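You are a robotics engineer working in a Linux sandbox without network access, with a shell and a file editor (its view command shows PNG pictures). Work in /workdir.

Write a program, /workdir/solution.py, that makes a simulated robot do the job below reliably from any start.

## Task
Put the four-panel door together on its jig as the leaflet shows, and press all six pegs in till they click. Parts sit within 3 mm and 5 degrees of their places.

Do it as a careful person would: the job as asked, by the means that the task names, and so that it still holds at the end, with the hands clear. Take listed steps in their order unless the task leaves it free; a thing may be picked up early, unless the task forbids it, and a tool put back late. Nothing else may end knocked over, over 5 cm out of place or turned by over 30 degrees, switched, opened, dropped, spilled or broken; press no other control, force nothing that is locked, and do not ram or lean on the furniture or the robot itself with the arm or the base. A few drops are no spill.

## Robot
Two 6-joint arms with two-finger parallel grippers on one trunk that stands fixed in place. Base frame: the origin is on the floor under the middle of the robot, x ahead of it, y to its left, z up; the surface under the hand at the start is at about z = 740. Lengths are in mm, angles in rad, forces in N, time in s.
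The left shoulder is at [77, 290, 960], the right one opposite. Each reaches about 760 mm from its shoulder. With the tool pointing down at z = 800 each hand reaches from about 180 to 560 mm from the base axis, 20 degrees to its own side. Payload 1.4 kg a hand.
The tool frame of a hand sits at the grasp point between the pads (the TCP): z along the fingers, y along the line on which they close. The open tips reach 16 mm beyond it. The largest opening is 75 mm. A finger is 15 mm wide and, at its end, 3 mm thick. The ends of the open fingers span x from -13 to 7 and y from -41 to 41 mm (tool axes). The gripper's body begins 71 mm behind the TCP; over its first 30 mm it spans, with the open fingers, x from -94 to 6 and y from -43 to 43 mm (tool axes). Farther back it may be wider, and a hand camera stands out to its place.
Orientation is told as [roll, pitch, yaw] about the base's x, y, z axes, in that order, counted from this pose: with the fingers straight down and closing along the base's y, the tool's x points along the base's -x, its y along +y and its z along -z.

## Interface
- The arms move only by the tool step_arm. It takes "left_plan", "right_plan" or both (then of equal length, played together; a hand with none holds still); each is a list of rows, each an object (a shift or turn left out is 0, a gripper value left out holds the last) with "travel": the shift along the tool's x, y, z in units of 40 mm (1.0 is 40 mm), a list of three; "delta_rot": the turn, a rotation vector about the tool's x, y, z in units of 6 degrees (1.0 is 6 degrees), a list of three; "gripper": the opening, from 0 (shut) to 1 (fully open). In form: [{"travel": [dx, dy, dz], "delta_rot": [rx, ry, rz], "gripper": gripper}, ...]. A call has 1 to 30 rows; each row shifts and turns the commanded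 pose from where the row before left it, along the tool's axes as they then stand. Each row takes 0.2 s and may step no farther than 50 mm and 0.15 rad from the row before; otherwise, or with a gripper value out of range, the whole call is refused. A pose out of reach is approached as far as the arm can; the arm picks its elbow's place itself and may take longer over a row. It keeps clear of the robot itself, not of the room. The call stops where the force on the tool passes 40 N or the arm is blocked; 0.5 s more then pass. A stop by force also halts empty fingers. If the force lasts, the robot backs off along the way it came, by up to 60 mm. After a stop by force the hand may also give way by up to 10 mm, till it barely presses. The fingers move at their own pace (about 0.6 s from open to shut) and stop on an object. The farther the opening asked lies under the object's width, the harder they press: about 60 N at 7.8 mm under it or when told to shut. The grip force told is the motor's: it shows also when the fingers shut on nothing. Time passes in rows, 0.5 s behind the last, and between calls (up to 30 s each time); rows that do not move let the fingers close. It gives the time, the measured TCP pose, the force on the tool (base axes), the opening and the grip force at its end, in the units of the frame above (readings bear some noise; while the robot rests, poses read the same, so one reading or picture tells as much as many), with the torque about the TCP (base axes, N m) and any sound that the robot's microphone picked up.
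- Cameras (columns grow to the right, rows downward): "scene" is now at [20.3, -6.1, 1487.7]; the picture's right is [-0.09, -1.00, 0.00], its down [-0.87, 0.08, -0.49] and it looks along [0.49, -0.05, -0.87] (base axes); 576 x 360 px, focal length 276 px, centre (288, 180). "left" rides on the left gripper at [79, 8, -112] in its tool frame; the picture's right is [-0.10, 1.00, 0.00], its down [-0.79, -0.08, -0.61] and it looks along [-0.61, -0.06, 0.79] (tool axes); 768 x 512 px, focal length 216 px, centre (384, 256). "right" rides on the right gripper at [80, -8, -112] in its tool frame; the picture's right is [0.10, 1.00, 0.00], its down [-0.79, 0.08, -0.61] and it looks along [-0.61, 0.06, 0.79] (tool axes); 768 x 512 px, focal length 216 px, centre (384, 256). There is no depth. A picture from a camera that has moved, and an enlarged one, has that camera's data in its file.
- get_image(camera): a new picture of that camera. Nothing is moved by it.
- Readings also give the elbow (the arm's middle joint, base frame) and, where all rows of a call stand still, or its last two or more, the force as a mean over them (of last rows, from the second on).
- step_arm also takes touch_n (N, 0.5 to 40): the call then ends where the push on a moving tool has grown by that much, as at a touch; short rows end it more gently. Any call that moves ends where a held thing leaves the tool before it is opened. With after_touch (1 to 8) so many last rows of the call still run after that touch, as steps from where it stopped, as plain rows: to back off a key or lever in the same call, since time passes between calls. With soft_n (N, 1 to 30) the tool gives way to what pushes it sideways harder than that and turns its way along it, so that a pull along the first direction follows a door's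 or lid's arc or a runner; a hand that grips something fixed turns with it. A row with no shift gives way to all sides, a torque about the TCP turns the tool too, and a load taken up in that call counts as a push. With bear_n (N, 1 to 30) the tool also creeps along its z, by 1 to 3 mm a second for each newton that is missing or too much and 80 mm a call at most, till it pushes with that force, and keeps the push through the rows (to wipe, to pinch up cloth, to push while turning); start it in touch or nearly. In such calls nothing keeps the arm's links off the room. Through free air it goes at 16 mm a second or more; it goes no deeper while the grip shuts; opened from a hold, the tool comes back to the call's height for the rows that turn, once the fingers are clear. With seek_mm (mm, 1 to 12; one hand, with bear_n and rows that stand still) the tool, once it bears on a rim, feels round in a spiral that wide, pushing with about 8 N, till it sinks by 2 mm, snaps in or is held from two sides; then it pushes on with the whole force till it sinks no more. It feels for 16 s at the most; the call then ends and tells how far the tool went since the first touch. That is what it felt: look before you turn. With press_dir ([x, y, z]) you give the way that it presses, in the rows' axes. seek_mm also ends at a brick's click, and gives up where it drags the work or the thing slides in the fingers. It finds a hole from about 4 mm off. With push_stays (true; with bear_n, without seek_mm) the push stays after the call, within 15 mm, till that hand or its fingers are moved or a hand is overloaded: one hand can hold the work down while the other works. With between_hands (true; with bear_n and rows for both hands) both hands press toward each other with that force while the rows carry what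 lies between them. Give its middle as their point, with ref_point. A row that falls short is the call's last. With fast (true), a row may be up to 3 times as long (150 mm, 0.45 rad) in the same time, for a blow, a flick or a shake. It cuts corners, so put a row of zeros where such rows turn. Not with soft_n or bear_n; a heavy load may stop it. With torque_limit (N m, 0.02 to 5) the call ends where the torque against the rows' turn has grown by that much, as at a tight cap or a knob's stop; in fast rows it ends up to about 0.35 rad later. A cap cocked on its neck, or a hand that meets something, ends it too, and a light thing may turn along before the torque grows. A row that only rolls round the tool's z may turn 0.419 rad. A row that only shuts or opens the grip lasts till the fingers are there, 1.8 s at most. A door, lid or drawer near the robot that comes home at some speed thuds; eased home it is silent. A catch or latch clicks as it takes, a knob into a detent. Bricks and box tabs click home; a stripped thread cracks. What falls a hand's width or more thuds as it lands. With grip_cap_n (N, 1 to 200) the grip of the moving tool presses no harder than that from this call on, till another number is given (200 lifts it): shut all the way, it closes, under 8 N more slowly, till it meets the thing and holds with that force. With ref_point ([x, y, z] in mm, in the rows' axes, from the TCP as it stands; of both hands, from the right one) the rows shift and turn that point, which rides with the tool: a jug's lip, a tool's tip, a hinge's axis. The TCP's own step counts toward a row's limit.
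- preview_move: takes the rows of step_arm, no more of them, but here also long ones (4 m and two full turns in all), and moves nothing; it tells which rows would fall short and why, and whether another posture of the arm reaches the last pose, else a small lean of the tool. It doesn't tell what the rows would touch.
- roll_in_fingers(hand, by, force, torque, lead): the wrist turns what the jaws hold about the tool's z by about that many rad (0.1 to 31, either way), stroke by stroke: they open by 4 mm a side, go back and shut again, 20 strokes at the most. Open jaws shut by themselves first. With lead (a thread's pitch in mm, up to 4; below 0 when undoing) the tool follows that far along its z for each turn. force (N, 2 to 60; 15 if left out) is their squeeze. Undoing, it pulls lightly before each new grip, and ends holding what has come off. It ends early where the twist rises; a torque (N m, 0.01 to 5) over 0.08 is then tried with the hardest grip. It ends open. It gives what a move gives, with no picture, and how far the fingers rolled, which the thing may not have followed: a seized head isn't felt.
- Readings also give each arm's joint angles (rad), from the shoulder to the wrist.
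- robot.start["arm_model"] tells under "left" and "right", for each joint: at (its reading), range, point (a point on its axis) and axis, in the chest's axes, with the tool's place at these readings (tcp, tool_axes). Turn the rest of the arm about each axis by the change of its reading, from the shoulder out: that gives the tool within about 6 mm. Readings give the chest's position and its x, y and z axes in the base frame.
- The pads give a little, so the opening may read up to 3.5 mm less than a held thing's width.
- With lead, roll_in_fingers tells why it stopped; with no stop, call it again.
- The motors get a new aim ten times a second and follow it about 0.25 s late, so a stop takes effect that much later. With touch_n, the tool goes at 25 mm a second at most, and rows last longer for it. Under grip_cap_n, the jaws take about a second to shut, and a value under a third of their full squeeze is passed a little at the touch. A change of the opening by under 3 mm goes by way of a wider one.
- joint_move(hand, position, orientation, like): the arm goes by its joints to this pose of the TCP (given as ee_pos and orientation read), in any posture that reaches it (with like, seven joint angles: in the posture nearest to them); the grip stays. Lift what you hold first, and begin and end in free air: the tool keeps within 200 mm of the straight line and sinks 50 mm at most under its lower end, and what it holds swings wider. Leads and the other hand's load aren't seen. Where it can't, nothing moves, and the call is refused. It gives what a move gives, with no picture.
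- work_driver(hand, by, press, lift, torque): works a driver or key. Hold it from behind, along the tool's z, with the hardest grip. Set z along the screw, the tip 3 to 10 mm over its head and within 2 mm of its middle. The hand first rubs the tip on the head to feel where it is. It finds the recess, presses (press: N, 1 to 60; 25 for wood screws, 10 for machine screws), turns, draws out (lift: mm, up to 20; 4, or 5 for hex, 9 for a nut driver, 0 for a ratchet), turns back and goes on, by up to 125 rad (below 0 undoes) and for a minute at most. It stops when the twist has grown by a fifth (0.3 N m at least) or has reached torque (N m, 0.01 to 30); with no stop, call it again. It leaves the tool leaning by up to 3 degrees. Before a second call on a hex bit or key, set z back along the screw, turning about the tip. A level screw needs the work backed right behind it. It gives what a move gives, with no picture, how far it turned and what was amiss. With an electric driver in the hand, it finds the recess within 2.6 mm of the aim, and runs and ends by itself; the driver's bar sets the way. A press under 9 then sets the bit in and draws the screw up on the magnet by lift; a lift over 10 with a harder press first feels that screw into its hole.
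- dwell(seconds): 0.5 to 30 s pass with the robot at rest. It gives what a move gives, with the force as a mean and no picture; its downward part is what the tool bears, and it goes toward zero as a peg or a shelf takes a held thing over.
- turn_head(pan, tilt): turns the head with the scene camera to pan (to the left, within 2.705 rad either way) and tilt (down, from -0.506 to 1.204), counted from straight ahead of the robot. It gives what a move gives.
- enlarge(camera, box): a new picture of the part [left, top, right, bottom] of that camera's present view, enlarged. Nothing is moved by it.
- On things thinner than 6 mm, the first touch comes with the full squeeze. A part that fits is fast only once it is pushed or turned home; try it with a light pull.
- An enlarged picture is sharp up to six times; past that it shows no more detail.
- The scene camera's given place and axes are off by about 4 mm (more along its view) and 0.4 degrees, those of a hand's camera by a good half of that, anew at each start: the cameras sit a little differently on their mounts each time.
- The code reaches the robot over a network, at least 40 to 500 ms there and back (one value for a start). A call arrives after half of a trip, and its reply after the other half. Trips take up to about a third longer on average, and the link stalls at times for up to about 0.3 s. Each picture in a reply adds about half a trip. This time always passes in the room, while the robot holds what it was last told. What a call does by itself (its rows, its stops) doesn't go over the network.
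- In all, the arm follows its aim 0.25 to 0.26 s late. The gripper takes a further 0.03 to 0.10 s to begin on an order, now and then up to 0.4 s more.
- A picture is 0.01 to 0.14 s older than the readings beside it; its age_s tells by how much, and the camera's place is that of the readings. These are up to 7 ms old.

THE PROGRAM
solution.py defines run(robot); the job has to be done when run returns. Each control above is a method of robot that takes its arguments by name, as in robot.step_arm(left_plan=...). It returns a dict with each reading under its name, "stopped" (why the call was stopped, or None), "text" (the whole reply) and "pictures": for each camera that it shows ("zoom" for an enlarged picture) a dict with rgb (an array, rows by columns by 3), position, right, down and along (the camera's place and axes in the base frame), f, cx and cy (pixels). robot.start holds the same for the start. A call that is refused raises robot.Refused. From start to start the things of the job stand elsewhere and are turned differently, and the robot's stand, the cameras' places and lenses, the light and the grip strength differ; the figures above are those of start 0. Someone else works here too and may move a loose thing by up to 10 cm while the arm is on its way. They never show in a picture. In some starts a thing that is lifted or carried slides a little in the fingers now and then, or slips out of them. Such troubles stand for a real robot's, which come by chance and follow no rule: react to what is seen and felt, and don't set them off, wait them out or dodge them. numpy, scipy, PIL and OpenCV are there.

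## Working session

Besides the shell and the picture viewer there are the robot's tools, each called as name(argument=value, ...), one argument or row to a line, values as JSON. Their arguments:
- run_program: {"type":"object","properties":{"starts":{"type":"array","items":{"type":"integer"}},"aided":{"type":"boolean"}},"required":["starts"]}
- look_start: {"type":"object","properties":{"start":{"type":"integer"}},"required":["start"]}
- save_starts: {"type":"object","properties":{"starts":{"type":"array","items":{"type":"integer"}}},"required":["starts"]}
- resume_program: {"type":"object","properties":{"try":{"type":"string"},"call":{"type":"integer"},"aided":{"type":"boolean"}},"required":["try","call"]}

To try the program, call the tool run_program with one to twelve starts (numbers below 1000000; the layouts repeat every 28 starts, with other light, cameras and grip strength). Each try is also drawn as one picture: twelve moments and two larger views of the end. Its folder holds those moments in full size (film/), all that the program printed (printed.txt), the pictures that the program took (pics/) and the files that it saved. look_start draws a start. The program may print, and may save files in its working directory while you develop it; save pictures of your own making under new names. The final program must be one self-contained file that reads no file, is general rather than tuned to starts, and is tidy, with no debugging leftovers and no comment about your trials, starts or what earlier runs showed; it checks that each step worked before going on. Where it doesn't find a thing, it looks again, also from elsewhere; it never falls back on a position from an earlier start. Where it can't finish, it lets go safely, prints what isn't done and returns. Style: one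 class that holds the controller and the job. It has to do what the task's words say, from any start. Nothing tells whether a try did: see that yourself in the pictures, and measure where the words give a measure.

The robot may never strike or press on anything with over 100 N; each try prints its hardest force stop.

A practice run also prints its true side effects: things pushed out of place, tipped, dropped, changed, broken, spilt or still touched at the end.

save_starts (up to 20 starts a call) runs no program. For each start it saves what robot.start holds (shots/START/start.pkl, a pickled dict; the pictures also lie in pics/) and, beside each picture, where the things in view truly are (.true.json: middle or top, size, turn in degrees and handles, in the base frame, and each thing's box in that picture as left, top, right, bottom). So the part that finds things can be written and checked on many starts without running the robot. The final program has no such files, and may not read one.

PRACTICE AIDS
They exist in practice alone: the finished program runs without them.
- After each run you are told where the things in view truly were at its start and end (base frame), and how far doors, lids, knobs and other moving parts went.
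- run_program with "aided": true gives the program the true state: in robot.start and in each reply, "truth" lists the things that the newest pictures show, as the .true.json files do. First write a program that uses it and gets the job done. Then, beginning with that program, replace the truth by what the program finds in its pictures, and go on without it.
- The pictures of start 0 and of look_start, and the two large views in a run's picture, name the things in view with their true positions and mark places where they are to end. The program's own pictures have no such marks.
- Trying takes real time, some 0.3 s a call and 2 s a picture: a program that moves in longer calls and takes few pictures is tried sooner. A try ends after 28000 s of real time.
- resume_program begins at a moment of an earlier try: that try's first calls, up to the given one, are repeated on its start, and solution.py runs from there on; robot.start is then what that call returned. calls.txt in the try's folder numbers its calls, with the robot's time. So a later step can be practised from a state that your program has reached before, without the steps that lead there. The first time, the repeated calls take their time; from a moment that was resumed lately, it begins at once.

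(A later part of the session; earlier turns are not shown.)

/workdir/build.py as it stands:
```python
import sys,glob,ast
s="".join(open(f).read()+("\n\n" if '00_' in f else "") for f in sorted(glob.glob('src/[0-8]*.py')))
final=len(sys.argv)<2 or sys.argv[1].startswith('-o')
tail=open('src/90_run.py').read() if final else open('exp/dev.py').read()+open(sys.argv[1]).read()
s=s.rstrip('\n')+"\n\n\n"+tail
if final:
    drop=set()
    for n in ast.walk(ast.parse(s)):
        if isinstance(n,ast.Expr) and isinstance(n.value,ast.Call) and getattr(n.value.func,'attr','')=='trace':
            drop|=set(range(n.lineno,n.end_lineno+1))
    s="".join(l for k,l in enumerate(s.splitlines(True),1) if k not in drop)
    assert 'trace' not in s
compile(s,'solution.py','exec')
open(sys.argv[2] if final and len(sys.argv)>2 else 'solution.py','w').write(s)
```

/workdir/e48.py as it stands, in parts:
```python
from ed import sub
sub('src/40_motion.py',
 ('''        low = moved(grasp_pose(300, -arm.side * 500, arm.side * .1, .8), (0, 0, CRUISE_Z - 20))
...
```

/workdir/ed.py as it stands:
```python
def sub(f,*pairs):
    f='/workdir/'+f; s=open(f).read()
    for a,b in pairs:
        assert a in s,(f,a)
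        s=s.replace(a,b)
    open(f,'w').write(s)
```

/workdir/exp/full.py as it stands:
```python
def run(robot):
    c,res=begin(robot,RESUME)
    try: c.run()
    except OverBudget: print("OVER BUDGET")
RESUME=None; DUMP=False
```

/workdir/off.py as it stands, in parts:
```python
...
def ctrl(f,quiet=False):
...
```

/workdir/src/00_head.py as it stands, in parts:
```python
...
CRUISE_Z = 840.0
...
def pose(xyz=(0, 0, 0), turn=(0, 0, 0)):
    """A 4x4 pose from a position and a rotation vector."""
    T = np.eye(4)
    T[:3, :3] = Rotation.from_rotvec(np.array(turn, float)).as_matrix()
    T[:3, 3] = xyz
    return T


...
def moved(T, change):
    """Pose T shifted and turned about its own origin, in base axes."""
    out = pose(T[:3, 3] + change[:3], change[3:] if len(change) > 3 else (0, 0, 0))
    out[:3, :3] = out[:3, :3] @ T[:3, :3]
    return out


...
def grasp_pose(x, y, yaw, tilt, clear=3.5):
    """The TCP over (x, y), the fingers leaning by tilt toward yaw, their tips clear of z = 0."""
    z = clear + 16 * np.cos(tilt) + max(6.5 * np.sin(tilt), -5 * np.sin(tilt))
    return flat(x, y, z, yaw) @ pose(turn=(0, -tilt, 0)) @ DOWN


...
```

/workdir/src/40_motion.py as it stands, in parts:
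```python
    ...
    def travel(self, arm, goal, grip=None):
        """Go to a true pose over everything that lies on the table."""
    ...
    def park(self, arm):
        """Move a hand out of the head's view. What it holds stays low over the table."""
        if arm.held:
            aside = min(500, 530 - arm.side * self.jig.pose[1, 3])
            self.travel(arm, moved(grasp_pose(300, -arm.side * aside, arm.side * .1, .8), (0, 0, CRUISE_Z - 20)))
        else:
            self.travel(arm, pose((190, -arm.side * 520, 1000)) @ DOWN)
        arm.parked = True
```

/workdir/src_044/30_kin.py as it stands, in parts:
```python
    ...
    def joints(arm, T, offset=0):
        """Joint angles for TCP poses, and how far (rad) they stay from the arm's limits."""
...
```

```bash
cd /workdir && cat > t57.py <<'E'
from off import *
c=ctrl('runs/045_start1021/cp_09.pkl',True)
a=c.arms['right']
for x in (300,330,360):
  for yaw in (0,.1,.25):
    for tilt in (.8,.6):
      print(x,yaw,tilt,['%.2f'%c.joints(a,moved(grasp_pose(x,-a.side*s,a.side*yaw,tilt),(0,0,CRUISE_Z-20)))[1] for s in (430,450,470,500)])
E
python3 t57.py; sed -n 195,281p src/55_survey.py
```

```text
300 0 0.8 ['-0.19', '-0.08', '0.05', '0.24']
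300 0 0.6 ['0.02', '0.08', '0.16', '0.32']
300 0.1 0.8 ['-0.10', '0.02', '0.15', '0.35']
300 0.1 0.6 ['0.06', '0.14', '0.24', '0.41']
300 0.25 0.8 ['0.05', '0.18', '0.29', '0.37']
300 0.25 0.6 ['0.16', '0.26', '0.37', '0.51']
330 0 0.8 ['-0.08', '-0.01', '0.10', '0.28']
330 0 0.6 ['0.13', '0.17', '0.25', '0.39']
330 0.1 0.8 ['-0.02', '0.08', '0.20', '0.38']
330 0.1 0.6 ['0.16', '0.23', '0.31', '0.47']
330 0.25 0.8 ['0.12', '0.23', '0.35', '0.53']
330 0.25 0.6 ['0.25', '0.34', '0.44', '0.60']
360 0 0.8 ['0.10', '0.15', '0.22', '0.37']
360 0 0.6 ['0.29', '0.32', '0.38', '0.50']
360 0.1 0.8 ['0.14', '0.21', '0.31', '0.46']
360 0.1 0.6 ['0.31', '0.36', '0.44', '0.57']
360 0.25 0.8 ['0.25', '0.34', '0.45', '0.62']
360 0.25 0.6 ['0.39', '0.46', '0.55', '0.69']
        for old, new, load in zip(self.things, found or (), ([t for t in self.things if t.placed], self.racked())):
            T = new.pose @ flat(0, 0, 0, np.pi * (new.pose[:3, 0] @ old.pose[:3, 0] < 0))
            if np.linalg.norm(twist(old.surveyed, T) * LEVER) > 3.5:
                self.trace("MOVED", old.kind, twist(old.surveyed, T) * (1, 1, 1, 57, 57, 57), twist(old.pose, T)[:2])
                old.surveyed = T
                for t in load + [old]:
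                    t.pose = T @ inv(old.pose) @ t.pose
                for arm in self.arms.values():
                    arm.oriented &= old is self.rack

    def missing(self, kind):
        return sum(slot[0] == kind for slot in SLOTS) - sum(t.kind == kind for t in self.things)

    def survey(self):
        """Look over the table, with the arms out of the way, for every part that isn't on the jig yet.

        A part that may be hidden under a held or a fallen one is taken to lie where it lay.
        """
        for arm in self.arms.values():
            if not arm.parked:
                self.park(arm)
        self.note(self.robot.turn_head(pan=.12 * np.sin(2 * self.surveys), tilt=1.0 - .06 * np.sin(1.3 * self.surveys)))
        self.surveys += 1
        view = self.map_table()
        self.place_fixtures(view)
        for arm in self.arms.values():
            if arm.held:
                arm.held.pose = self.tool(arm) @ arm.grasp
        covers = self.lost + [t for t in self.things if t.rides or t.fallen]
        known = [t for kind in GRASPS for t in self.loose(kind) if all(self.apart(t, cover) > 60 for cover in covers)]
        self.things, fresh = self.without(*known), []
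        for part in self.find_parts(view):
            same = [t for t in known if t.kind == part.kind and np.linalg.norm(t.pose[:3, 3] - part.pose[:3, 3]) < 6
                    and abs(np.sin(yaw_of(t.pose) - yaw_of(part.pose))) < .06]
            self.things += same[:1] or [part]
            fresh += [part] * (not same)
        for lost in self.lost:
            doubtful = [t for t in fresh if t.kind == lost.kind and min(self.apart(t, other) for other in self.without(t)) < 5]
            if doubtful or self.missing(lost.kind):
                doubtful = doubtful[:1] * (not self.missing(lost.kind))
                part = self.search(view, (doubtful + [lost])[0], self.without(*doubtful))
                if part:
                    self.things, fresh = self.without(*doubtful) + [part], fresh + [part]
        self.lost.sort(key=lambda lost: -min((self.apart(t, lost) for t in fresh if t.kind == lost.kind), default=0))
        self.lost = [t for kind in GRASPS for t in [t for t in self.lost if t.kind == kind][:self.missing(kind)]]
        for part in fresh:
            if part.kind == "stile":
                self.face_stile(view, part)
        self.clutter = self.map_clutter(view)

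    def read_grooves(self, arm, rail, tool, end):
        """Tell from the notches beside one of its tenons which sides of a rail are grooved; None if unclear."""
        camera = tool @ arm.mount
        picture = self.picture(arm.name, self.robot.start["pictures"][arm.name], camera, apply(rail.pose, (end * 55, 0, 9)), 5)
        ys, zs = np.arange(12.2, 16.1, .25), np.arange(15.5, 2, -.25)
        notches = []
        for side in (1, -1):
            face = np.stack(np.broadcast_arrays(end * 54.6, side * ys[None], zs[:, None]), -1)
            patch = self.sample(picture["image"], self.project(picture, camera, apply(rail.pose, face)))
            shade = np.log(patch.reshape(len(zs), 2, -1, 3).mean(2) + 3)
            steps = shade[:-3] - shade[3:]
            notches.append(float(abs(2 * steps[4:-4] - steps[:-8] - steps[8:]).max()))
        self.trace("grooves", np.round(notches, 2).tolist())
        if max(notches) < .5 or any(.3 < notch < .5 for notch in notches):
            return None
        return int(notches[0] > .4) - int(notches[1] > .4)

    def inspect(self, rail):
        """Look at a rail's ends from close by. Returns whether it became clear which of its sides are grooved."""
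        views = [(end, offset, tilt) for end in (1, -1) for offset in (45, 20, 70) for tilt in np.arange(0, .75, .1)]
        poses = np.array([grasp_pose(end * offset, 0, np.pi * (end > 0), tilt, 26) for end, offset, tilt in views])
        beyond = np.array([abs(apply(T, self.arms["left"].mount[:3, 3])[0]) for T in poses])
        room = np.array([self.room(arm, rail.pose @ poses) for arm in self.arms.values()])
        cost = abs(beyond - 150) / 20 + .15 / np.clip(room, .01, .3) + [(2 * (tilt - .3)) ** 2 for _, _, tilt in views]
        cost[(room < .05) | (self.clearance(rail.pose @ poses, 54, rail) < 6)] = np.inf
        for _ in range(4):
            side, k = np.unravel_index(cost.argmin(), cost.shape)
            if not np.isfinite(cost[side, k]):
                break
            arm = self.arms[HANDS[side]]
            tool = self.approach(arm, rail, poses[k], 54, (45, 0))
            rail.groove = self.read_grooves(arm, rail, tool, views[k][0])
            if rail.groove is not None:
                return True
            cost[side] += [3 * (end == views[k][0]) for end, _, _ in views]
            cost[side, k] = np.inf
        return False
```

```bash
cd /workdir && python3 - <<'E'
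from ed import sub
sub('src/40_motion.py',('''            aside = min(500, 530 - arm.side * self.jig.pose[1, 3])
            self.travel(arm, moved(grasp_pose(300, -arm.side * aside, arm.side * .1, .8), (0, 0, CRUISE_Z - 20)))
''','''            inward = np.clip(arm.side * self.jig.pose[1, 3] - 50, 0, 60)
            beside = grasp_pose(300, arm.side * (inward - 500), arm.side * (.1 + inward / 300), .8)
            self.travel(arm, moved(beside, (0, 0, CRUISE_Z - 20)))
'''))
E
cat > t56.py <<'E'
from off import *
c=ctrl('runs/045_start1021/cp_09.pkl',True)
for inward in (0,20,40,50,60):
  for a in c.arms.values():
    T=moved(grasp_pose(300, a.side * (inward - 500), a.side * (.1 + inward / 300), .8),(0,0,CRUISE_Z-20)); print(inward,a.name,T[:3,3],'%.2f'%c.joints(a,T)[1])
E
python3 build.py exp/full.py && python3 t56.py; grep -n LIMIT exp/*.py | head
```

```text
0 left [300.  500.  839.3] 0.35
0 right [ 300.  -500.   839.3] 0.35
20 left [300.  480.  839.3] 0.29
20 right [ 300.  -480.   839.3] 0.29
40 left [300.  460.  839.3] 0.23
40 right [ 300.  -460.   839.3] 0.23
50 left [300.  450.  839.3] 0.20
50 right [ 300.  -450.   839.3] 0.20
60 left [300.  440.  839.3] 0.17
60 right [ 300.  -440.   839.3] 0.17
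exp/dev.py:8:            if s.n>LIMIT: raise OverBudget()
exp/dev.py:22:C=None; DUMP=False; LIMIT=1100
exp/e31.py:23:LIMIT=300
exp/e32.py:25:LIMIT=200
exp/e33.py:2:RESUME=None; DUMP=False; LIMIT=800
```

run_program(
  starts=[1036,1037,1039,1041,1043,1047,1049,1050,1053,1055,1057,1063],
)

```text
start 1036: the program ran to its end; ended at 1178 s after 560 calls; force stops 0; side effects: none; picture: runs/046_start1036/film.png
truly, at the start (base frame, mm): end rail middle [548.0, 275.0, 749.0], turned -92.0 degrees; lock rail middle [536.0, 481.0, 749.0], turned 36.0 degrees; end rail middle [492.0, 341.0, 749.0], turned -97.0 degrees; short muntin middle [692.0, -32.0, 749.0], turned 122.0 degrees; raised panel middle [233.0, -219.0, 749.0], turned 17.0 degrees; raised panel middle [598.0, -354.0, 749.0], turned -12.0 degrees; short muntin middle [457.0, -273.0, 749.0], turned -28.0 degrees; raised panel middle [303.0, -329.0, 749.0], turned 56.0 degrees; raised panel middle [614.0, -509.0, 749.0], turned 23.0 degrees; loose door stile middle [511.0, 199.0, 749.0], turned 180.0 degrees; walnut peg middle [406.0, -194.0, 761.0], turned -90.0 degrees; walnut peg middle [442.0, -194.0, 761.0], turned -90.0 degrees; walnut peg middle [478.0, -194.0, 761.0], turned -90.0 degrees; walnut peg middle [514.0, -194.0, 761.0], turned -90.0 degrees; walnut peg middle [550.0, -194.0, 761.0], turned -90.0 degrees; walnut peg middle [586.0, -194.0, 761.0], turned -90.0 degrees
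truly, at the end (base frame, mm): end rail middle [500.0, -113.0, 758.0], turned 91.0 degrees; lock rail middle [500.0, -1.0, 758.0], turned 91.0 degrees; end rail middle [500.0, 111.0, 758.0], turned -89.0 degrees; short muntin middle [501.0, 55.0, 758.0], turned -90.0 degrees; raised panel middle [468.0, -58.0, 758.0], turned 90.0 degrees; raised panel middle [534.0, 55.0, 758.0], turned 90.0 degrees; short muntin middle [501.0, -57.0, 758.0], turned 90.0 degrees; raised panel middle [534.0, -57.0, 758.0], turned 90.0 degrees; raised panel middle [468.0, 54.0, 758.0], turned 90.0 degrees; loose door stile middle [428.0, -2.0, 758.0], turned -90.0 degrees; walnut peg middle [434.0, -114.0, 769.0], turned -81.0 degrees; walnut peg middle [435.0, -2.0, 769.0], turned -67.0 degrees; walnut peg middle [435.0, 110.0, 769.0], turned -57.0 degrees; walnut peg middle [565.0, -112.0, 769.0], turned -83.0 degrees; walnut peg middle [565.0, 0.0, 769.0], turned -72.0 degrees; walnut peg middle [565.0, 112.0, 769.0], turned -77.0 degrees
The door is together and pegged.

start 1037: the program ran to its end; ended at 1241 s after 735 calls; force stops 0; side effects: none; picture: runs/046_start1037/film.png
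truly, at the start (base frame, mm): end rail middle [486.0, 219.0, 749.0], turned 81.0 degrees; lock rail middle [290.0, 337.0, 749.0], turned -123.0 degrees; end rail middle [568.0, 284.0, 749.0], turned 94.0 degrees; short muntin middle [422.0, -498.0, 749.0], turned -12.0 degrees; raised panel middle [502.0, -408.0, 749.0], turned -5.0 degrees; raised panel middle [622.0, -303.0, 749.0], turned 14.0 degrees; short muntin middle [671.0, -64.0, 749.0], turned 80.0 degrees; raised panel middle [353.0, -377.0, 749.0], turned -69.0 degrees; raised panel middle [656.0, -540.0, 749.0], turned 28.0 degrees; loose door stile middle [511.0, 149.0, 749.0], turned 180.0 degrees; walnut peg middle [406.0, -244.0, 761.0], turned -90.0 degrees; walnut peg middle [442.0, -244.0, 761.0], turned -90.0 degrees; walnut peg middle [478.0, -244.0, 761.0], turned -90.0 degrees; walnut peg middle [514.0, -244.0, 761.0], turned -90.0 degrees; walnut peg middle [550.0, -244.0, 761.0], turned -90.0 degrees; walnut peg middle [586.0, -244.0, 761.0], turned -90.0 degrees
truly, at the end (base frame, mm): end rail middle [500.0, 62.0, 758.0], turned -90.0 degrees; lock rail middle [500.0, -50.0, 758.0], turned 90.0 degrees; end rail middle [500.0, -162.0, 758.0], turned 90.0 degrees; short muntin middle [501.0, -106.0, 758.0], turned 90.0 degrees; raised panel middle [534.0, -106.0, 758.0], turned 90.0 degrees; raised panel middle [468.0, 7.0, 758.0], turned 90.0 degrees; short muntin middle [501.0, 6.0, 758.0], turned 90.0 degrees; raised panel middle [534.0, 6.0, 758.0], turned 90.0 degrees; raised panel middle [468.0, -105.0, 758.0], turned 90.0 degrees; loose door stile middle [428.0, -50.0, 758.0], turned -90.0 degrees; walnut peg middle [405.0, -244.0, 761.0], turned -94.0 degrees; walnut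 peg middle [435.0, -50.0, 769.0], turned -66.0 degrees; walnut peg middle [436.0, 62.0, 769.0], turned -55.0 degrees; walnut peg middle [565.0, 62.0, 769.0], turned -64.0 degrees
Setback: the panel slipped out of the right hand
Setback: the peg slipped out of the right hand
Setback: no peg can be brought to the hole
Setback: no peg can be brought to the hole
Setback: no peg can be brought to the hole
Setback: no peg can be brought to the hole
Setback: no peg can be brought to the hole
Setback: no peg can be brought to the hole
Setback: no peg can be brought to the hole
Setback: no peg can be brought to the hole
Setback: no peg can be brought to the hole
Setback: no peg can be brought to the hole
Setback: no peg can be brought to the hole
Setback: no peg can be brought to the hole
Setback: no peg can be brought to the hole
Setback: no peg can be brought to the hole
Setback: no peg can be brought to the hole
Stopped: no peg can be brought to the hole. Not in place: peg.

start 1039: the program ran to its end; ended at 1176 s after 692 calls; force stops 0; side effects: none; picture: runs/046_start1039/film.png
truly, at the start (base frame, mm): end rail middle [583.0, 276.0, 749.0], turned -91.0 degrees; lock rail middle [383.0, 416.0, 749.0], turned -96.0 degrees; end rail middle [344.0, 340.0, 749.0], turned 90.0 degrees; short muntin middle [703.0, -68.0, 749.0], turned -67.0 degrees; raised panel middle [297.0, -326.0, 749.0], turned -112.0 degrees; raised panel middle [623.0, -256.0, 749.0], turned 178.0 degrees; short muntin middle [319.0, -160.0, 749.0], turned -107.0 degrees; raised panel middle [524.0, -379.0, 749.0], turned -109.0 degrees; raised panel middle [610.0, -498.0, 749.0], turned -169.0 degrees; loose door stile middle [404.0, 205.0, 749.0], turned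 3.0 degrees; walnut peg middle [406.0, -194.0, 761.0], turned -90.0 degrees; walnut peg middle [442.0, -194.0, 761.0], turned -90.0 degrees; walnut peg middle [478.0, -194.0, 761.0], turned -90.0 degrees; walnut peg middle [514.0, -194.0, 761.0], turned -90.0 degrees; walnut peg middle [550.0, -194.0, 761.0], turned -90.0 degrees; door jig middle [497.0, 0.0, 756.0], turned -90.0 degrees
truly, at the end (base frame, mm): end rail middle [500.0, 112.0, 758.0], turned -90.0 degrees; lock rail middle [500.0, -1.0, 758.0], turned -90.0 degrees; end rail middle [500.0, -112.0, 758.0], turned 90.0 degrees; short muntin middle [501.0, 55.0, 758.0], turned 90.0 degrees; raised panel middle [533.0, -56.0, 758.0], turned -90.0 degrees; raised panel middle [468.0, 55.0, 758.0], turned -90.0 degrees; short muntin middle [501.0, -57.0, 758.0], turned -90.0 degrees; raised panel middle [534.0, 55.0, 758.0], turned -90.0 degrees; raised panel middle [468.0, -57.0, 758.0], turned -90.0 degrees; loose door stile middle [428.0, -1.0, 758.0], turned -90.0 degrees; walnut peg middle [565.0, 112.0, 769.0], turned -56.0 degrees; walnut peg middle [435.0, -113.0, 769.0], turned -79.0 degrees; walnut peg middle [435.0, -1.0, 769.0], turned -66.0 degrees; walnut peg middle [436.0, 111.0, 769.0], turned -55.0 degrees; walnut peg middle [565.0, -112.0, 769.0], turned -82.0 degrees; walnut peg middle [565.0, 0.0, 769.0], turned -71.0 degrees
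The door is together and pegged.

start 1041: the program ran to its end; ended at 1006 s after 564 calls; force stops 0; side effects: none; picture: runs/046_start1041/film.png
truly, at the start (base frame, mm): end rail middle [526.0, 265.0, 749.0], turned 97.0 degrees; lock rail middle [314.0, 350.0, 749.0], turned -14.0 degrees; end rail middle [516.0, 338.0, 749.0], turned -91.0 degrees; short muntin middle [507.0, -246.0, 749.0], turned -30.0 degrees; raised panel middle [489.0, -344.0, 749.0], turned 4.0 degrees; raised panel middle [274.0, -337.0, 749.0], turned -135.0 degrees; short muntin middle [293.0, -110.0, 749.0], turned -60.0 degrees; raised panel middle [523.0, -521.0, 749.0], turned -4.0 degrees; raised panel middle [738.0, -99.0, 749.0], turned 86.0 degrees; loose door stile middle [511.0, 199.0, 749.0], turned 180.0 degrees; walnut peg middle [406.0, -194.0, 761.0], turned -90.0 degrees; walnut peg middle [442.0, -194.0, 761.0], turned -90.0 degrees; walnut peg middle [478.0, -194.0, 761.0], turned -90.0 degrees; walnut peg middle [514.0, -194.0, 761.0], turned -90.0 degrees; door jig middle [497.0, 0.0, 756.0], turned -90.0 degrees
truly, at the end (base frame, mm): end rail middle [500.0, -112.0, 758.0], turned 90.0 degrees; lock rail middle [500.0, 0.0, 758.0], turned -90.0 degrees; end rail middle [500.0, 112.0, 758.0], turned -90.0 degrees; short muntin middle [501.0, -56.0, 758.0], turned 89.0 degrees; raised panel middle [533.0, -56.0, 758.0], turned 89.0 degrees; raised panel middle [468.0, -56.0, 758.0], turned -90.0 degrees; short muntin middle [501.0, 56.0, 758.0], turned -90.0 degrees; raised panel middle [533.0, 56.0, 758.0], turned 90.0 degrees; raised panel middle [468.0, 56.0, 758.0], turned 89.0 degrees; loose door stile middle [428.0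, -1.0, 758.0], turned -90.0 degrees; walnut peg middle [565.0, 112.0, 769.0], turned -58.0 degrees; walnut peg middle [434.0, -113.0, 769.0], turned -80.0 degrees; walnut peg middle [435.0, -1.0, 769.0], turned -66.0 degrees; walnut peg middle [435.0, 111.0, 769.0], turned -56.0 degrees; walnut peg middle [565.0, -112.0, 769.0], turned -82.0 degrees; walnut peg middle [565.0, 0.0, 769.0], turned -71.0 degrees
The door is together and pegged.

start 1043: the program ran to its end; ended at 1015 s after 589 calls; force stops 0; side effects: none; picture: runs/046_start1043/film.png
truly, at the start (base frame, mm): end rail middle [523.0, 260.0, 749.0], turned -88.0 degrees; lock rail middle [520.0, 461.0, 749.0], turned 98.0 degrees; end rail middle [461.0, 357.0, 749.0], turned 100.0 degrees; short muntin middle [431.0, -432.0, 749.0], turned 157.0 degrees; raised panel middle [232.0, -228.0, 749.0], turned 7.0 degrees; raised panel middle [319.0, -348.0, 749.0], turned -174.0 degrees; short muntin middle [680.0, -11.0, 749.0], turned 80.0 degrees; raised panel middle [452.0, -311.0, 749.0], turned 108.0 degrees; raised panel middle [586.0, -437.0, 749.0], turned -116.0 degrees; loose door stile middle [494.0, 192.0, 749.0], turned -177.0 degrees; walnut peg middle [406.0, -194.0, 761.0], turned -90.0 degrees; walnut peg middle [442.0, -194.0, 761.0], turned -90.0 degrees; walnut peg middle [478.0, -194.0, 761.0], turned -90.0 degrees; walnut peg middle [514.0, -194.0, 761.0], turned -90.0 degrees; walnut peg middle [550.0, -194.0, 761.0], turned -90.0 degrees; walnut peg middle [586.0, -194.0, 761.0], turned -90.0 degrees
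truly, at the end (base frame, mm): end rail middle [500.0, 111.0, 758.0], turned -89.0 degrees; lock rail middle [500.0, -1.0, 758.0], turned 91.0 degrees; end rail middle [500.0, -113.0, 758.0], turned 90.0 degrees; short muntin middle [501.0, -56.0, 758.0], turned -90.0 degrees; raised panel middle [468.0, -57.0, 758.0], turned 90.0 degrees; raised panel middle [534.0, 56.0, 758.0], turned -90.0 degrees; short muntin middle [501.0, 56.0, 758.0], turned -90.0 degrees; raised panel middle [534.0, -56.0, 758.0], turned -90.0 degrees; raised panel middle [468.0, 56.0, 758.0], turned -90.0 degrees; loose door stile middle [428.0, -1.0, 758.0], turned -90.0 degrees; walnut peg middle [435.0, -113.0, 769.0], turned -80.0 degrees; walnut peg middle [435.0, -1.0, 769.0], turned -67.0 degrees; walnut peg middle [435.0, 111.0, 769.0], turned -57.0 degrees; walnut peg middle [565.0, -112.0, 769.0], turned -83.0 degrees; walnut peg middle [565.0, 0.0, 769.0], turned -73.0 degrees; walnut peg middle [565.0, 112.0, 769.0], turned -77.0 degrees
The door is together and pegged.

start 1047: the program ran to its end; ended at 1657 s after 839 calls; force stops 0; side effects: none; picture: runs/046_start1047/film.png
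truly, at the start (base frame, mm): end rail middle [581.0, 312.0, 749.0], turned -94.0 degrees; lock rail middle [406.0, 501.0, 749.0], turned 61.0 degrees; end rail middle [697.0, 386.0, 749.0], turned -180.0 degrees; short muntin middle [394.0, -241.0, 749.0], turned 43.0 degrees; raised panel middle [506.0, -244.0, 749.0], turned -14.0 degrees; raised panel middle [750.0, -45.0, 749.0], turned -122.0 degrees; short muntin middle [542.0, -343.0, 749.0], turned -168.0 degrees; raised panel middle [322.0, -370.0, 749.0], turned 160.0 degrees; raised panel middle [663.0, -333.0, 749.0], turned -70.0 degrees; loose door stile middle [540.0, 242.0, 749.0], turned -177.0 degrees; walnut peg middle [456.0, -144.0, 761.0], turned -90.0 degrees; walnut peg middle [492.0, -144.0, 761.0], turned -90.0 degrees; walnut peg middle [528.0, -144.0, 761.0], turned -90.0 degrees; walnut peg middle [564.0, -144.0, 761.0], turned -90.0 degrees; walnut peg middle [600.0, -144.0, 761.0], turned -90.0 degrees; walnut peg middle [636.0, -144.0, 761.0], turned -90.0 degrees
truly, at the end (base frame, mm): end rail middle [550.0, 161.0, 758.0], turned -90.0 degrees; lock rail middle [550.0, 49.0, 758.0], turned 91.0 degrees; end rail middle [550.0, -63.0, 758.0], turned 90.0 degrees; short muntin middle [551.0, -7.0, 758.0], turned 90.0 degrees; raised panel middle [583.0, 105.0, 758.0], turned 90.0 degrees; raised panel middle [518.0, 105.0, 758.0], turned 90.0 degrees; short muntin middle [551.0, 105.0, 758.0], turned 91.0 degrees; raised panel middle [584.0, -7.0, 758.0], turned -90.0 degrees; raised panel middle [518.0, -7.0, 758.0], turned 90.0 degrees; loose door stile middle [478.0, 49.0, 758.0], turned -90.0 degrees; walnut peg middle [615.0, 162.0, 769.0], turned -56.0 degrees;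 walnut peg middle [615.0, 50.0, 769.0], turned -68.0 degrees; walnut peg middle [485.0, -63.0, 769.0], turned -80.0 degrees; walnut peg middle [485.0, 49.0, 769.0], turned -68.0 degrees; walnut peg middle [485.0, 161.0, 769.0], turned -60.0 degrees; walnut peg middle [615.0, -62.0, 769.0], turned -82.0 degrees
Setback: the panel isn't where it was
The door is together and pegged.

start 1049: the program ran to its end; ended at 1285 s after 743 calls; force stops 0; side effects: none; picture: runs/046_start1049/film.png
truly, at the start (base frame, mm): end rail middle [504.0, 212.0, 749.0], turned 90.0 degrees; lock rail middle [416.0, 345.0, 749.0], turned 161.0 degrees; end rail middle [580.0, 278.0, 749.0], turned -100.0 degrees; short muntin middle [322.0, -140.0, 749.0], turned 26.0 degrees; raised panel middle [584.0, -365.0, 749.0], turned 85.0 degrees; raised panel middle [721.0, -553.0, 749.0], turned 14.0 degrees; short muntin middle [299.0, -250.0, 749.0], turned -144.0 degrees; raised panel middle [461.0, -506.0, 749.0], turned 59.0 degrees; raised panel middle [575.0, -472.0, 749.0], turned 17.0 degrees; loose door stile middle [535.0, 146.0, 749.0], turned 174.0 degrees; walnut peg middle [456.0, -244.0, 761.0], turned -90.0 degrees; walnut peg middle [492.0, -244.0, 761.0], turned -90.0 degrees; walnut peg middle [528.0, -244.0, 761.0], turned -90.0 degrees; walnut peg middle [564.0, -244.0, 761.0], turned -90.0 degrees; walnut peg middle [600.0, -244.0, 761.0], turned -90.0 degrees; walnut peg middle [636.0, -244.0, 761.0], turned -90.0 degrees
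truly, at the end (base frame, mm): end rail middle [549.0, -162.0, 758.0], turned 90.0 degrees; lock rail middle [549.0, -50.0, 758.0], turned 90.0 degrees; end rail middle [550.0, 62.0, 758.0], turned -90.0 degrees; short muntin middle [551.0, -106.0, 758.0], turned 90.0 degrees; raised panel middle [519.0, -106.0, 758.0], turned 90.0 degrees; raised panel middle [518.0, 6.0, 758.0], turned 89.0 degrees; short muntin middle [551.0, 6.0, 758.0], turned -90.0 degrees; raised panel middle [584.0, -106.0, 758.0], turned -90.0 degrees; raised panel middle [583.0, 6.0, 758.0], turned 90.0 degrees; loose door stile middle [477.0, -50.0, 758.0], turned -90.0 degrees; walnut peg middle [484.0, -162.0, 769.0], turned -81.0 degrees; walnut peg middle [484.0, -50.0, 769.0], turned -68.0 degrees; walnut peg middle [615.0, 62.0, 769.0], turned -64.0 degrees; walnut peg middle [484.0, 62.0, 769.0], turned -56.0 degrees; walnut peg middle [615.0, -162.0, 769.0], turned -84.0 degrees; walnut peg middle [615.0, -50.0, 769.0], turned -73.0 degrees
Setback: the panel slipped out of the right hand
The door is together and pegged.

start 1050: the program ran to its end; ended at 1086 s after 688 calls; force stops 0; side effects: none; picture: runs/046_start1050/film.png
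truly, at the start (base frame, mm): end rail middle [559.0, 261.0, 749.0], turned -97.0 degrees; lock rail middle [457.0, 415.0, 749.0], turned -38.0 degrees; end rail middle [619.0, 354.0, 749.0], turned -97.0 degrees; short muntin middle [327.0, -14.0, 749.0], turned 166.0 degrees; raised panel middle [361.0, -210.0, 749.0], turned 159.0 degrees; raised panel middle [734.0, -41.0, 749.0], turned -80.0 degrees; short muntin middle [537.0, -289.0, 749.0], turned -75.0 degrees; raised panel middle [593.0, -407.0, 749.0], turned 61.0 degrees; raised panel middle [449.0, -444.0, 749.0], turned -137.0 degrees; loose door stile middle [555.0, 192.0, 749.0], turned 177.0 degrees; walnut peg middle [456.0, -194.0, 761.0], turned -90.0 degrees; walnut peg middle [492.0, -194.0, 761.0], turned -90.0 degrees; walnut peg middle [528.0, -194.0, 761.0], turned -90.0 degrees; walnut peg middle [564.0, -194.0, 761.0], turned -90.0 degrees; walnut peg middle [600.0, -194.0, 761.0], turned -90.0 degrees; walnut peg middle [636.0, -194.0, 761.0], turned -90.0 degrees
truly, at the end (base frame, mm): end rail middle [550.0, 111.0, 758.0], turned -89.0 degrees; lock rail middle [549.0, -1.0, 758.0], turned -89.0 degrees; end rail middle [550.0, -113.0, 758.0], turned 91.0 degrees; short muntin middle [551.0, 55.0, 758.0], turned 90.0 degrees; raised panel middle [583.0, -56.0, 758.0], turned -90.0 degrees; raised panel middle [518.0, 55.0, 758.0], turned -89.0 degrees; short muntin middle [551.0, -57.0, 758.0], turned 90.0 degrees; raised panel middle [518.0, -57.0, 758.0], turned 91.0 degrees; raised panel middle [583.0, 56.0, 758.0], turned -90.0 degrees; loose door stile middle [477.0, -2.0, 758.0], turned -90.0 degrees; walnut peg middle [615.0, 112.0, 769.0], turned -62.0 degrees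; walnut peg middle [484.0, -114.0, 769.0], turned -80.0 degrees; walnut peg middle [484.0, -2.0, 769.0], turned -67.0 degrees; walnut peg middle [484.0, 110.0, 769.0], turned -58.0 degrees; walnut peg middle [615.0, -112.0, 769.0], turned -83.0 degrees; walnut peg middle [615.0, 0.0, 769.0], turned -73.0 degrees
Setback: the panel isn't where it was
The door is together and pegged.

start 1053: the program ran to its end; ended at 1064 s after 607 calls; force stops 0; side effects: none; picture: runs/046_start1053/film.png
truly, at the start (base frame, mm): end rail middle [390.0, 257.0, 749.0], turned 96.0 degrees; lock rail middle [596.0, 366.0, 749.0], turned -10.0 degrees; end rail middle [361.0, 359.0, 749.0], turned 65.0 degrees; short muntin middle [287.0, -74.0, 749.0], turned -171.0 degrees; raised panel middle [321.0, -281.0, 749.0], turned -7.0 degrees; raised panel middle [598.0, -400.0, 749.0], turned 4.0 degrees; short muntin middle [727.0, -73.0, 749.0], turned 102.0 degrees; raised panel middle [481.0, -432.0, 749.0], turned 107.0 degrees; raised panel middle [539.0, -273.0, 749.0], turned 3.0 degrees; loose door stile middle [511.0, 199.0, 749.0], turned 180.0 degrees; walnut peg middle [406.0, -194.0, 761.0], turned -90.0 degrees; walnut peg middle [442.0, -194.0, 761.0], turned -90.0 degrees; walnut peg middle [478.0, -194.0, 761.0], turned -90.0 degrees; walnut peg middle [514.0, -194.0, 761.0], turned -90.0 degrees; walnut peg middle [550.0, -194.0, 761.0], turned -90.0 degrees; walnut peg middle [586.0, -194.0, 761.0], turned -90.0 degrees
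truly, at the end (base frame, mm): end rail middle [500.0, 111.0, 758.0], turned -90.0 degrees; lock rail middle [500.0, 0.0, 758.0], turned -90.0 degrees; end rail middle [500.0, -112.0, 758.0], turned 90.0 degrees; short muntin middle [501.0, 55.0, 758.0], turned 90.0 degrees; raised panel middle [469.0, -56.0, 758.0], turned 90.0 degrees; raised panel middle [468.0, 55.0, 758.0], turned 90.0 degrees; short muntin middle [501.0, -56.0, 758.0], turned 90.0 degrees; raised panel middle [534.0, -56.0, 758.0], turned -90.0 degrees; raised panel middle [534.0, 56.0, 758.0], turned 90.0 degrees; loose door stile middle [428.0, -1.0, 758.0], turned -90.0 degrees; walnut peg middle [434.0, -113.0, 769.0], turned -81.0 degrees; walnut peg middle [435.0, -1.0, 769.0], turned -67.0 degrees; walnut peg middle [435.0, 111.0, 769.0], turned -57.0 degrees; walnut peg middle [565.0, -112.0, 769.0], turned -83.0 degrees; walnut peg middle [565.0, 0.0, 769.0], turned -72.0 degrees; walnut peg middle [565.0, 112.0, 769.0], turned -75.0 degrees
The door is together and pegged.

start 1055: the program ran to its end; ended at 1212 s after 615 calls; force stops 0; side effects: none; picture: runs/046_start1055/film.png
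truly, at the start (base frame, mm): end rail middle [519.0, 377.0, 749.0], turned -92.0 degrees; lock rail middle [575.0, 608.0, 749.0], turned 37.0 degrees; end rail middle [507.0, 446.0, 749.0], turned -90.0 degrees; short muntin middle [543.0, -350.0, 749.0], turned 153.0 degrees; raised panel middle [491.0, -239.0, 749.0], turned 56.0 degrees; raised panel middle [279.0, 100.0, 749.0], turned 69.0 degrees; short muntin middle [718.0, 133.0, 749.0], turned -9.0 degrees; raised panel middle [263.0, -113.0, 749.0], turned 56.0 degrees; raised panel middle [319.0, -335.0, 749.0], turned -88.0 degrees; loose door stile middle [488.0, 297.0, 749.0], turned -175.0 degrees; walnut peg middle [406.0, -94.0, 761.0], turned -90.0 degrees; walnut peg middle [442.0, -94.0, 761.0], turned -90.0 degrees; walnut peg middle [478.0, -94.0, 761.0], turned -90.0 degrees; walnut peg middle [514.0, -94.0, 761.0], turned -90.0 degrees; walnut peg middle [550.0, -94.0, 761.0], turned -90.0 degrees; walnut peg middle [586.0, -94.0, 761.0], turned -90.0 degrees
truly, at the end (base frame, mm): end rail middle [501.0, 212.0, 758.0], turned -90.0 degrees; lock rail middle [500.0, 100.0, 758.0], turned 90.0 degrees; end rail middle [500.0, -13.0, 758.0], turned 90.0 degrees; short muntin middle [501.0, 44.0, 758.0], turned -90.0 degrees; raised panel middle [534.0, 156.0, 758.0], turned 90.0 degrees; raised panel middle [469.0, 156.0, 758.0], turned 90.0 degrees; short muntin middle [501.0, 156.0, 758.0], turned -90.0 degrees; raised panel middle [469.0, 44.0, 758.0], turned 90.0 degrees; raised panel middle [534.0, 44.0, 758.0], turned 90.0 degrees; loose door stile middle [428.0, 99.0, 758.0], turned -90.0 degrees; walnut peg middle [566.0, 212.0, 769.0], turned -51.0 degrees; walnut peg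 middle [565.0, 100.0, 769.0], turned -67.0 degrees; walnut peg middle [434.0, -13.0, 769.0], turned -78.0 degrees; walnut peg middle [435.0, 99.0, 769.0], turned -67.0 degrees; walnut peg middle [435.0, 211.0, 769.0], turned -56.0 degrees; walnut peg middle [565.0, -12.0, 769.0], turned -80.0 degrees
Setback: the muntin doesn't go in between the rails
The door is together and pegged.

start 1057: the program ran to its end; ended at 842 s after 522 calls; force stops 0; side effects: none; picture: runs/046_start1057/film.png
truly, at the start (base frame, mm): end rail middle [550.0, 161.0, 749.0], turned -95.0 degrees; lock rail middle [555.0, 317.0, 749.0], turned -61.0 degrees; end rail middle [505.0, 231.0, 749.0], turned -90.0 degrees; short muntin middle [270.0, -293.0, 749.0], turned 91.0 degrees; raised panel middle [469.0, -387.0, 749.0], turned -159.0 degrees; raised panel middle [433.0, -652.0, 749.0], turned 145.0 degrees; short muntin middle [593.0, -383.0, 749.0], turned 88.0 degrees; raised panel middle [424.0, -540.0, 749.0], turned 15.0 degrees; raised panel middle [598.0, -517.0, 749.0], turned 172.0 degrees; loose door stile middle [511.0, 99.0, 749.0], turned 180.0 degrees; walnut peg middle [406.0, -294.0, 761.0], turned -90.0 degrees; walnut peg middle [442.0, -294.0, 761.0], turned -90.0 degrees; walnut peg middle [478.0, -294.0, 761.0], turned -90.0 degrees; walnut peg middle [514.0, -294.0, 761.0], turned -90.0 degrees; walnut peg middle [550.0, -294.0, 761.0], turned -90.0 degrees; walnut peg middle [586.0, -294.0, 761.0], turned -90.0 degrees
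truly, at the end (base frame, mm): end rail middle [500.0, -212.0, 758.0], turned 90.0 degrees; lock rail middle [500.0, -100.0, 758.0], turned -90.0 degrees; end rail middle [500.0, 12.0, 758.0], turned -90.0 degrees; short muntin middle [501.0, -156.0, 758.0], turned -90.0 degrees; raised panel middle [468.0, -44.0, 758.0], turned -91.0 degrees; raised panel middle [534.0, -156.0, 758.0], turned -90.0 degrees; short muntin middle [501.0, -44.0, 758.0], turned -90.0 degrees; raised panel middle [533.0, -44.0, 758.0], turned 90.0 degrees; raised panel middle [469.0, -156.0, 758.0], turned -90.0 degrees; loose door stile middle [427.0, -100.0, 758.0], turned -90.0 degrees; walnut peg middle [434.0, -212.0, 769.0], turned -78.0 degrees; walnut peg middle [434.0, -100.0, 769.0], turned -63.0 degrees; walnut peg middle [435.0, 12.0, 769.0], turned -51.0 degrees; walnut peg middle [565.0, -212.0, 769.0], turned -81.0 degrees; walnut peg middle [565.0, -100.0, 769.0], turned -69.0 degrees; walnut peg middle [565.0, 12.0, 769.0], turned -59.0 degrees
The door is together and pegged.

start 1063: the program ran to its end; ended at 1218 s after 802 calls; force stops 0; side effects: none; picture: runs/046_start1063/film.png
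truly, at the start (base frame, mm): end rail middle [504.0, 170.0, 749.0], turned -92.0 degrees; lock rail middle [457.0, 103.0, 749.0], turned -87.0 degrees; end rail middle [400.0, 410.0, 749.0], turned -118.0 degrees; short muntin middle [332.0, -399.0, 749.0], turned 88.0 degrees; raised panel middle [529.0, -370.0, 749.0], turned 12.0 degrees; raised panel middle [613.0, -484.0, 749.0], turned 155.0 degrees; short muntin middle [757.0, -223.0, 749.0], turned -111.0 degrees; raised panel middle [388.0, -564.0, 749.0], turned 122.0 degrees; raised panel middle [558.0, -628.0, 749.0], turned -133.0 degrees; loose door stile middle [383.0, 265.0, 749.0], turned -20.0 degrees; walnut peg middle [406.0, -294.0, 761.0], turned -90.0 degrees; walnut peg middle [442.0, -294.0, 761.0], turned -90.0 degrees; walnut peg middle [478.0, -294.0, 761.0], turned -90.0 degrees; walnut peg middle [514.0, -294.0, 761.0], turned -90.0 degrees; walnut peg middle [550.0, -294.0, 761.0], turned -90.0 degrees; walnut peg middle [586.0, -294.0, 761.0], turned -90.0 degrees
truly, at the end (base frame, mm): end rail middle [500.0, 11.0, 758.0], turned -90.0 degrees; lock rail middle [500.0, -101.0, 758.0], turned -90.0 degrees; end rail middle [500.0, -213.0, 758.0], turned 90.0 degrees; short muntin middle [501.0, -45.0, 758.0], turned -89.0 degrees; raised panel middle [533.0, -45.0, 758.0], turned 91.0 degrees; raised panel middle [468.0, -46.0, 758.0], turned -89.0 degrees; short muntin middle [501.0, -157.0, 758.0], turned 91.0 degrees; raised panel middle [534.0, -157.0, 758.0], turned -90.0 degrees; raised panel middle [468.0, -158.0, 758.0], turned -89.0 degrees; loose door stile middle [428.0, -101.0, 758.0], turned -90.0 degrees; walnut peg middle [435.0, -213.0, 769.0], turned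 -78.0 degrees; walnut peg middle [435.0, -101.0, 769.0], turned -63.0 degrees; walnut peg middle [434.0, 11.0, 769.0], turned -51.0 degrees; walnut peg middle [565.0, -212.0, 769.0], turned -81.0 degrees; walnut peg middle [565.0, -100.0, 769.0], turned -69.0 degrees; walnut peg middle [565.0, 12.0, 769.0], turned -60.0 degrees
truly, parts that move: right pull-out support slides from 0 (shut) to 260 (open) mm: 0 at the start, 0 to 0 on the way, 0 at the end
Setback: the rail slipped out of the left hand
Setback: the stile slipped out of the left hand
Setback: the fingers missed the panel
Setback: the fingers missed the panel
Setback: the fingers missed the panel
The door is together and pegged.
```

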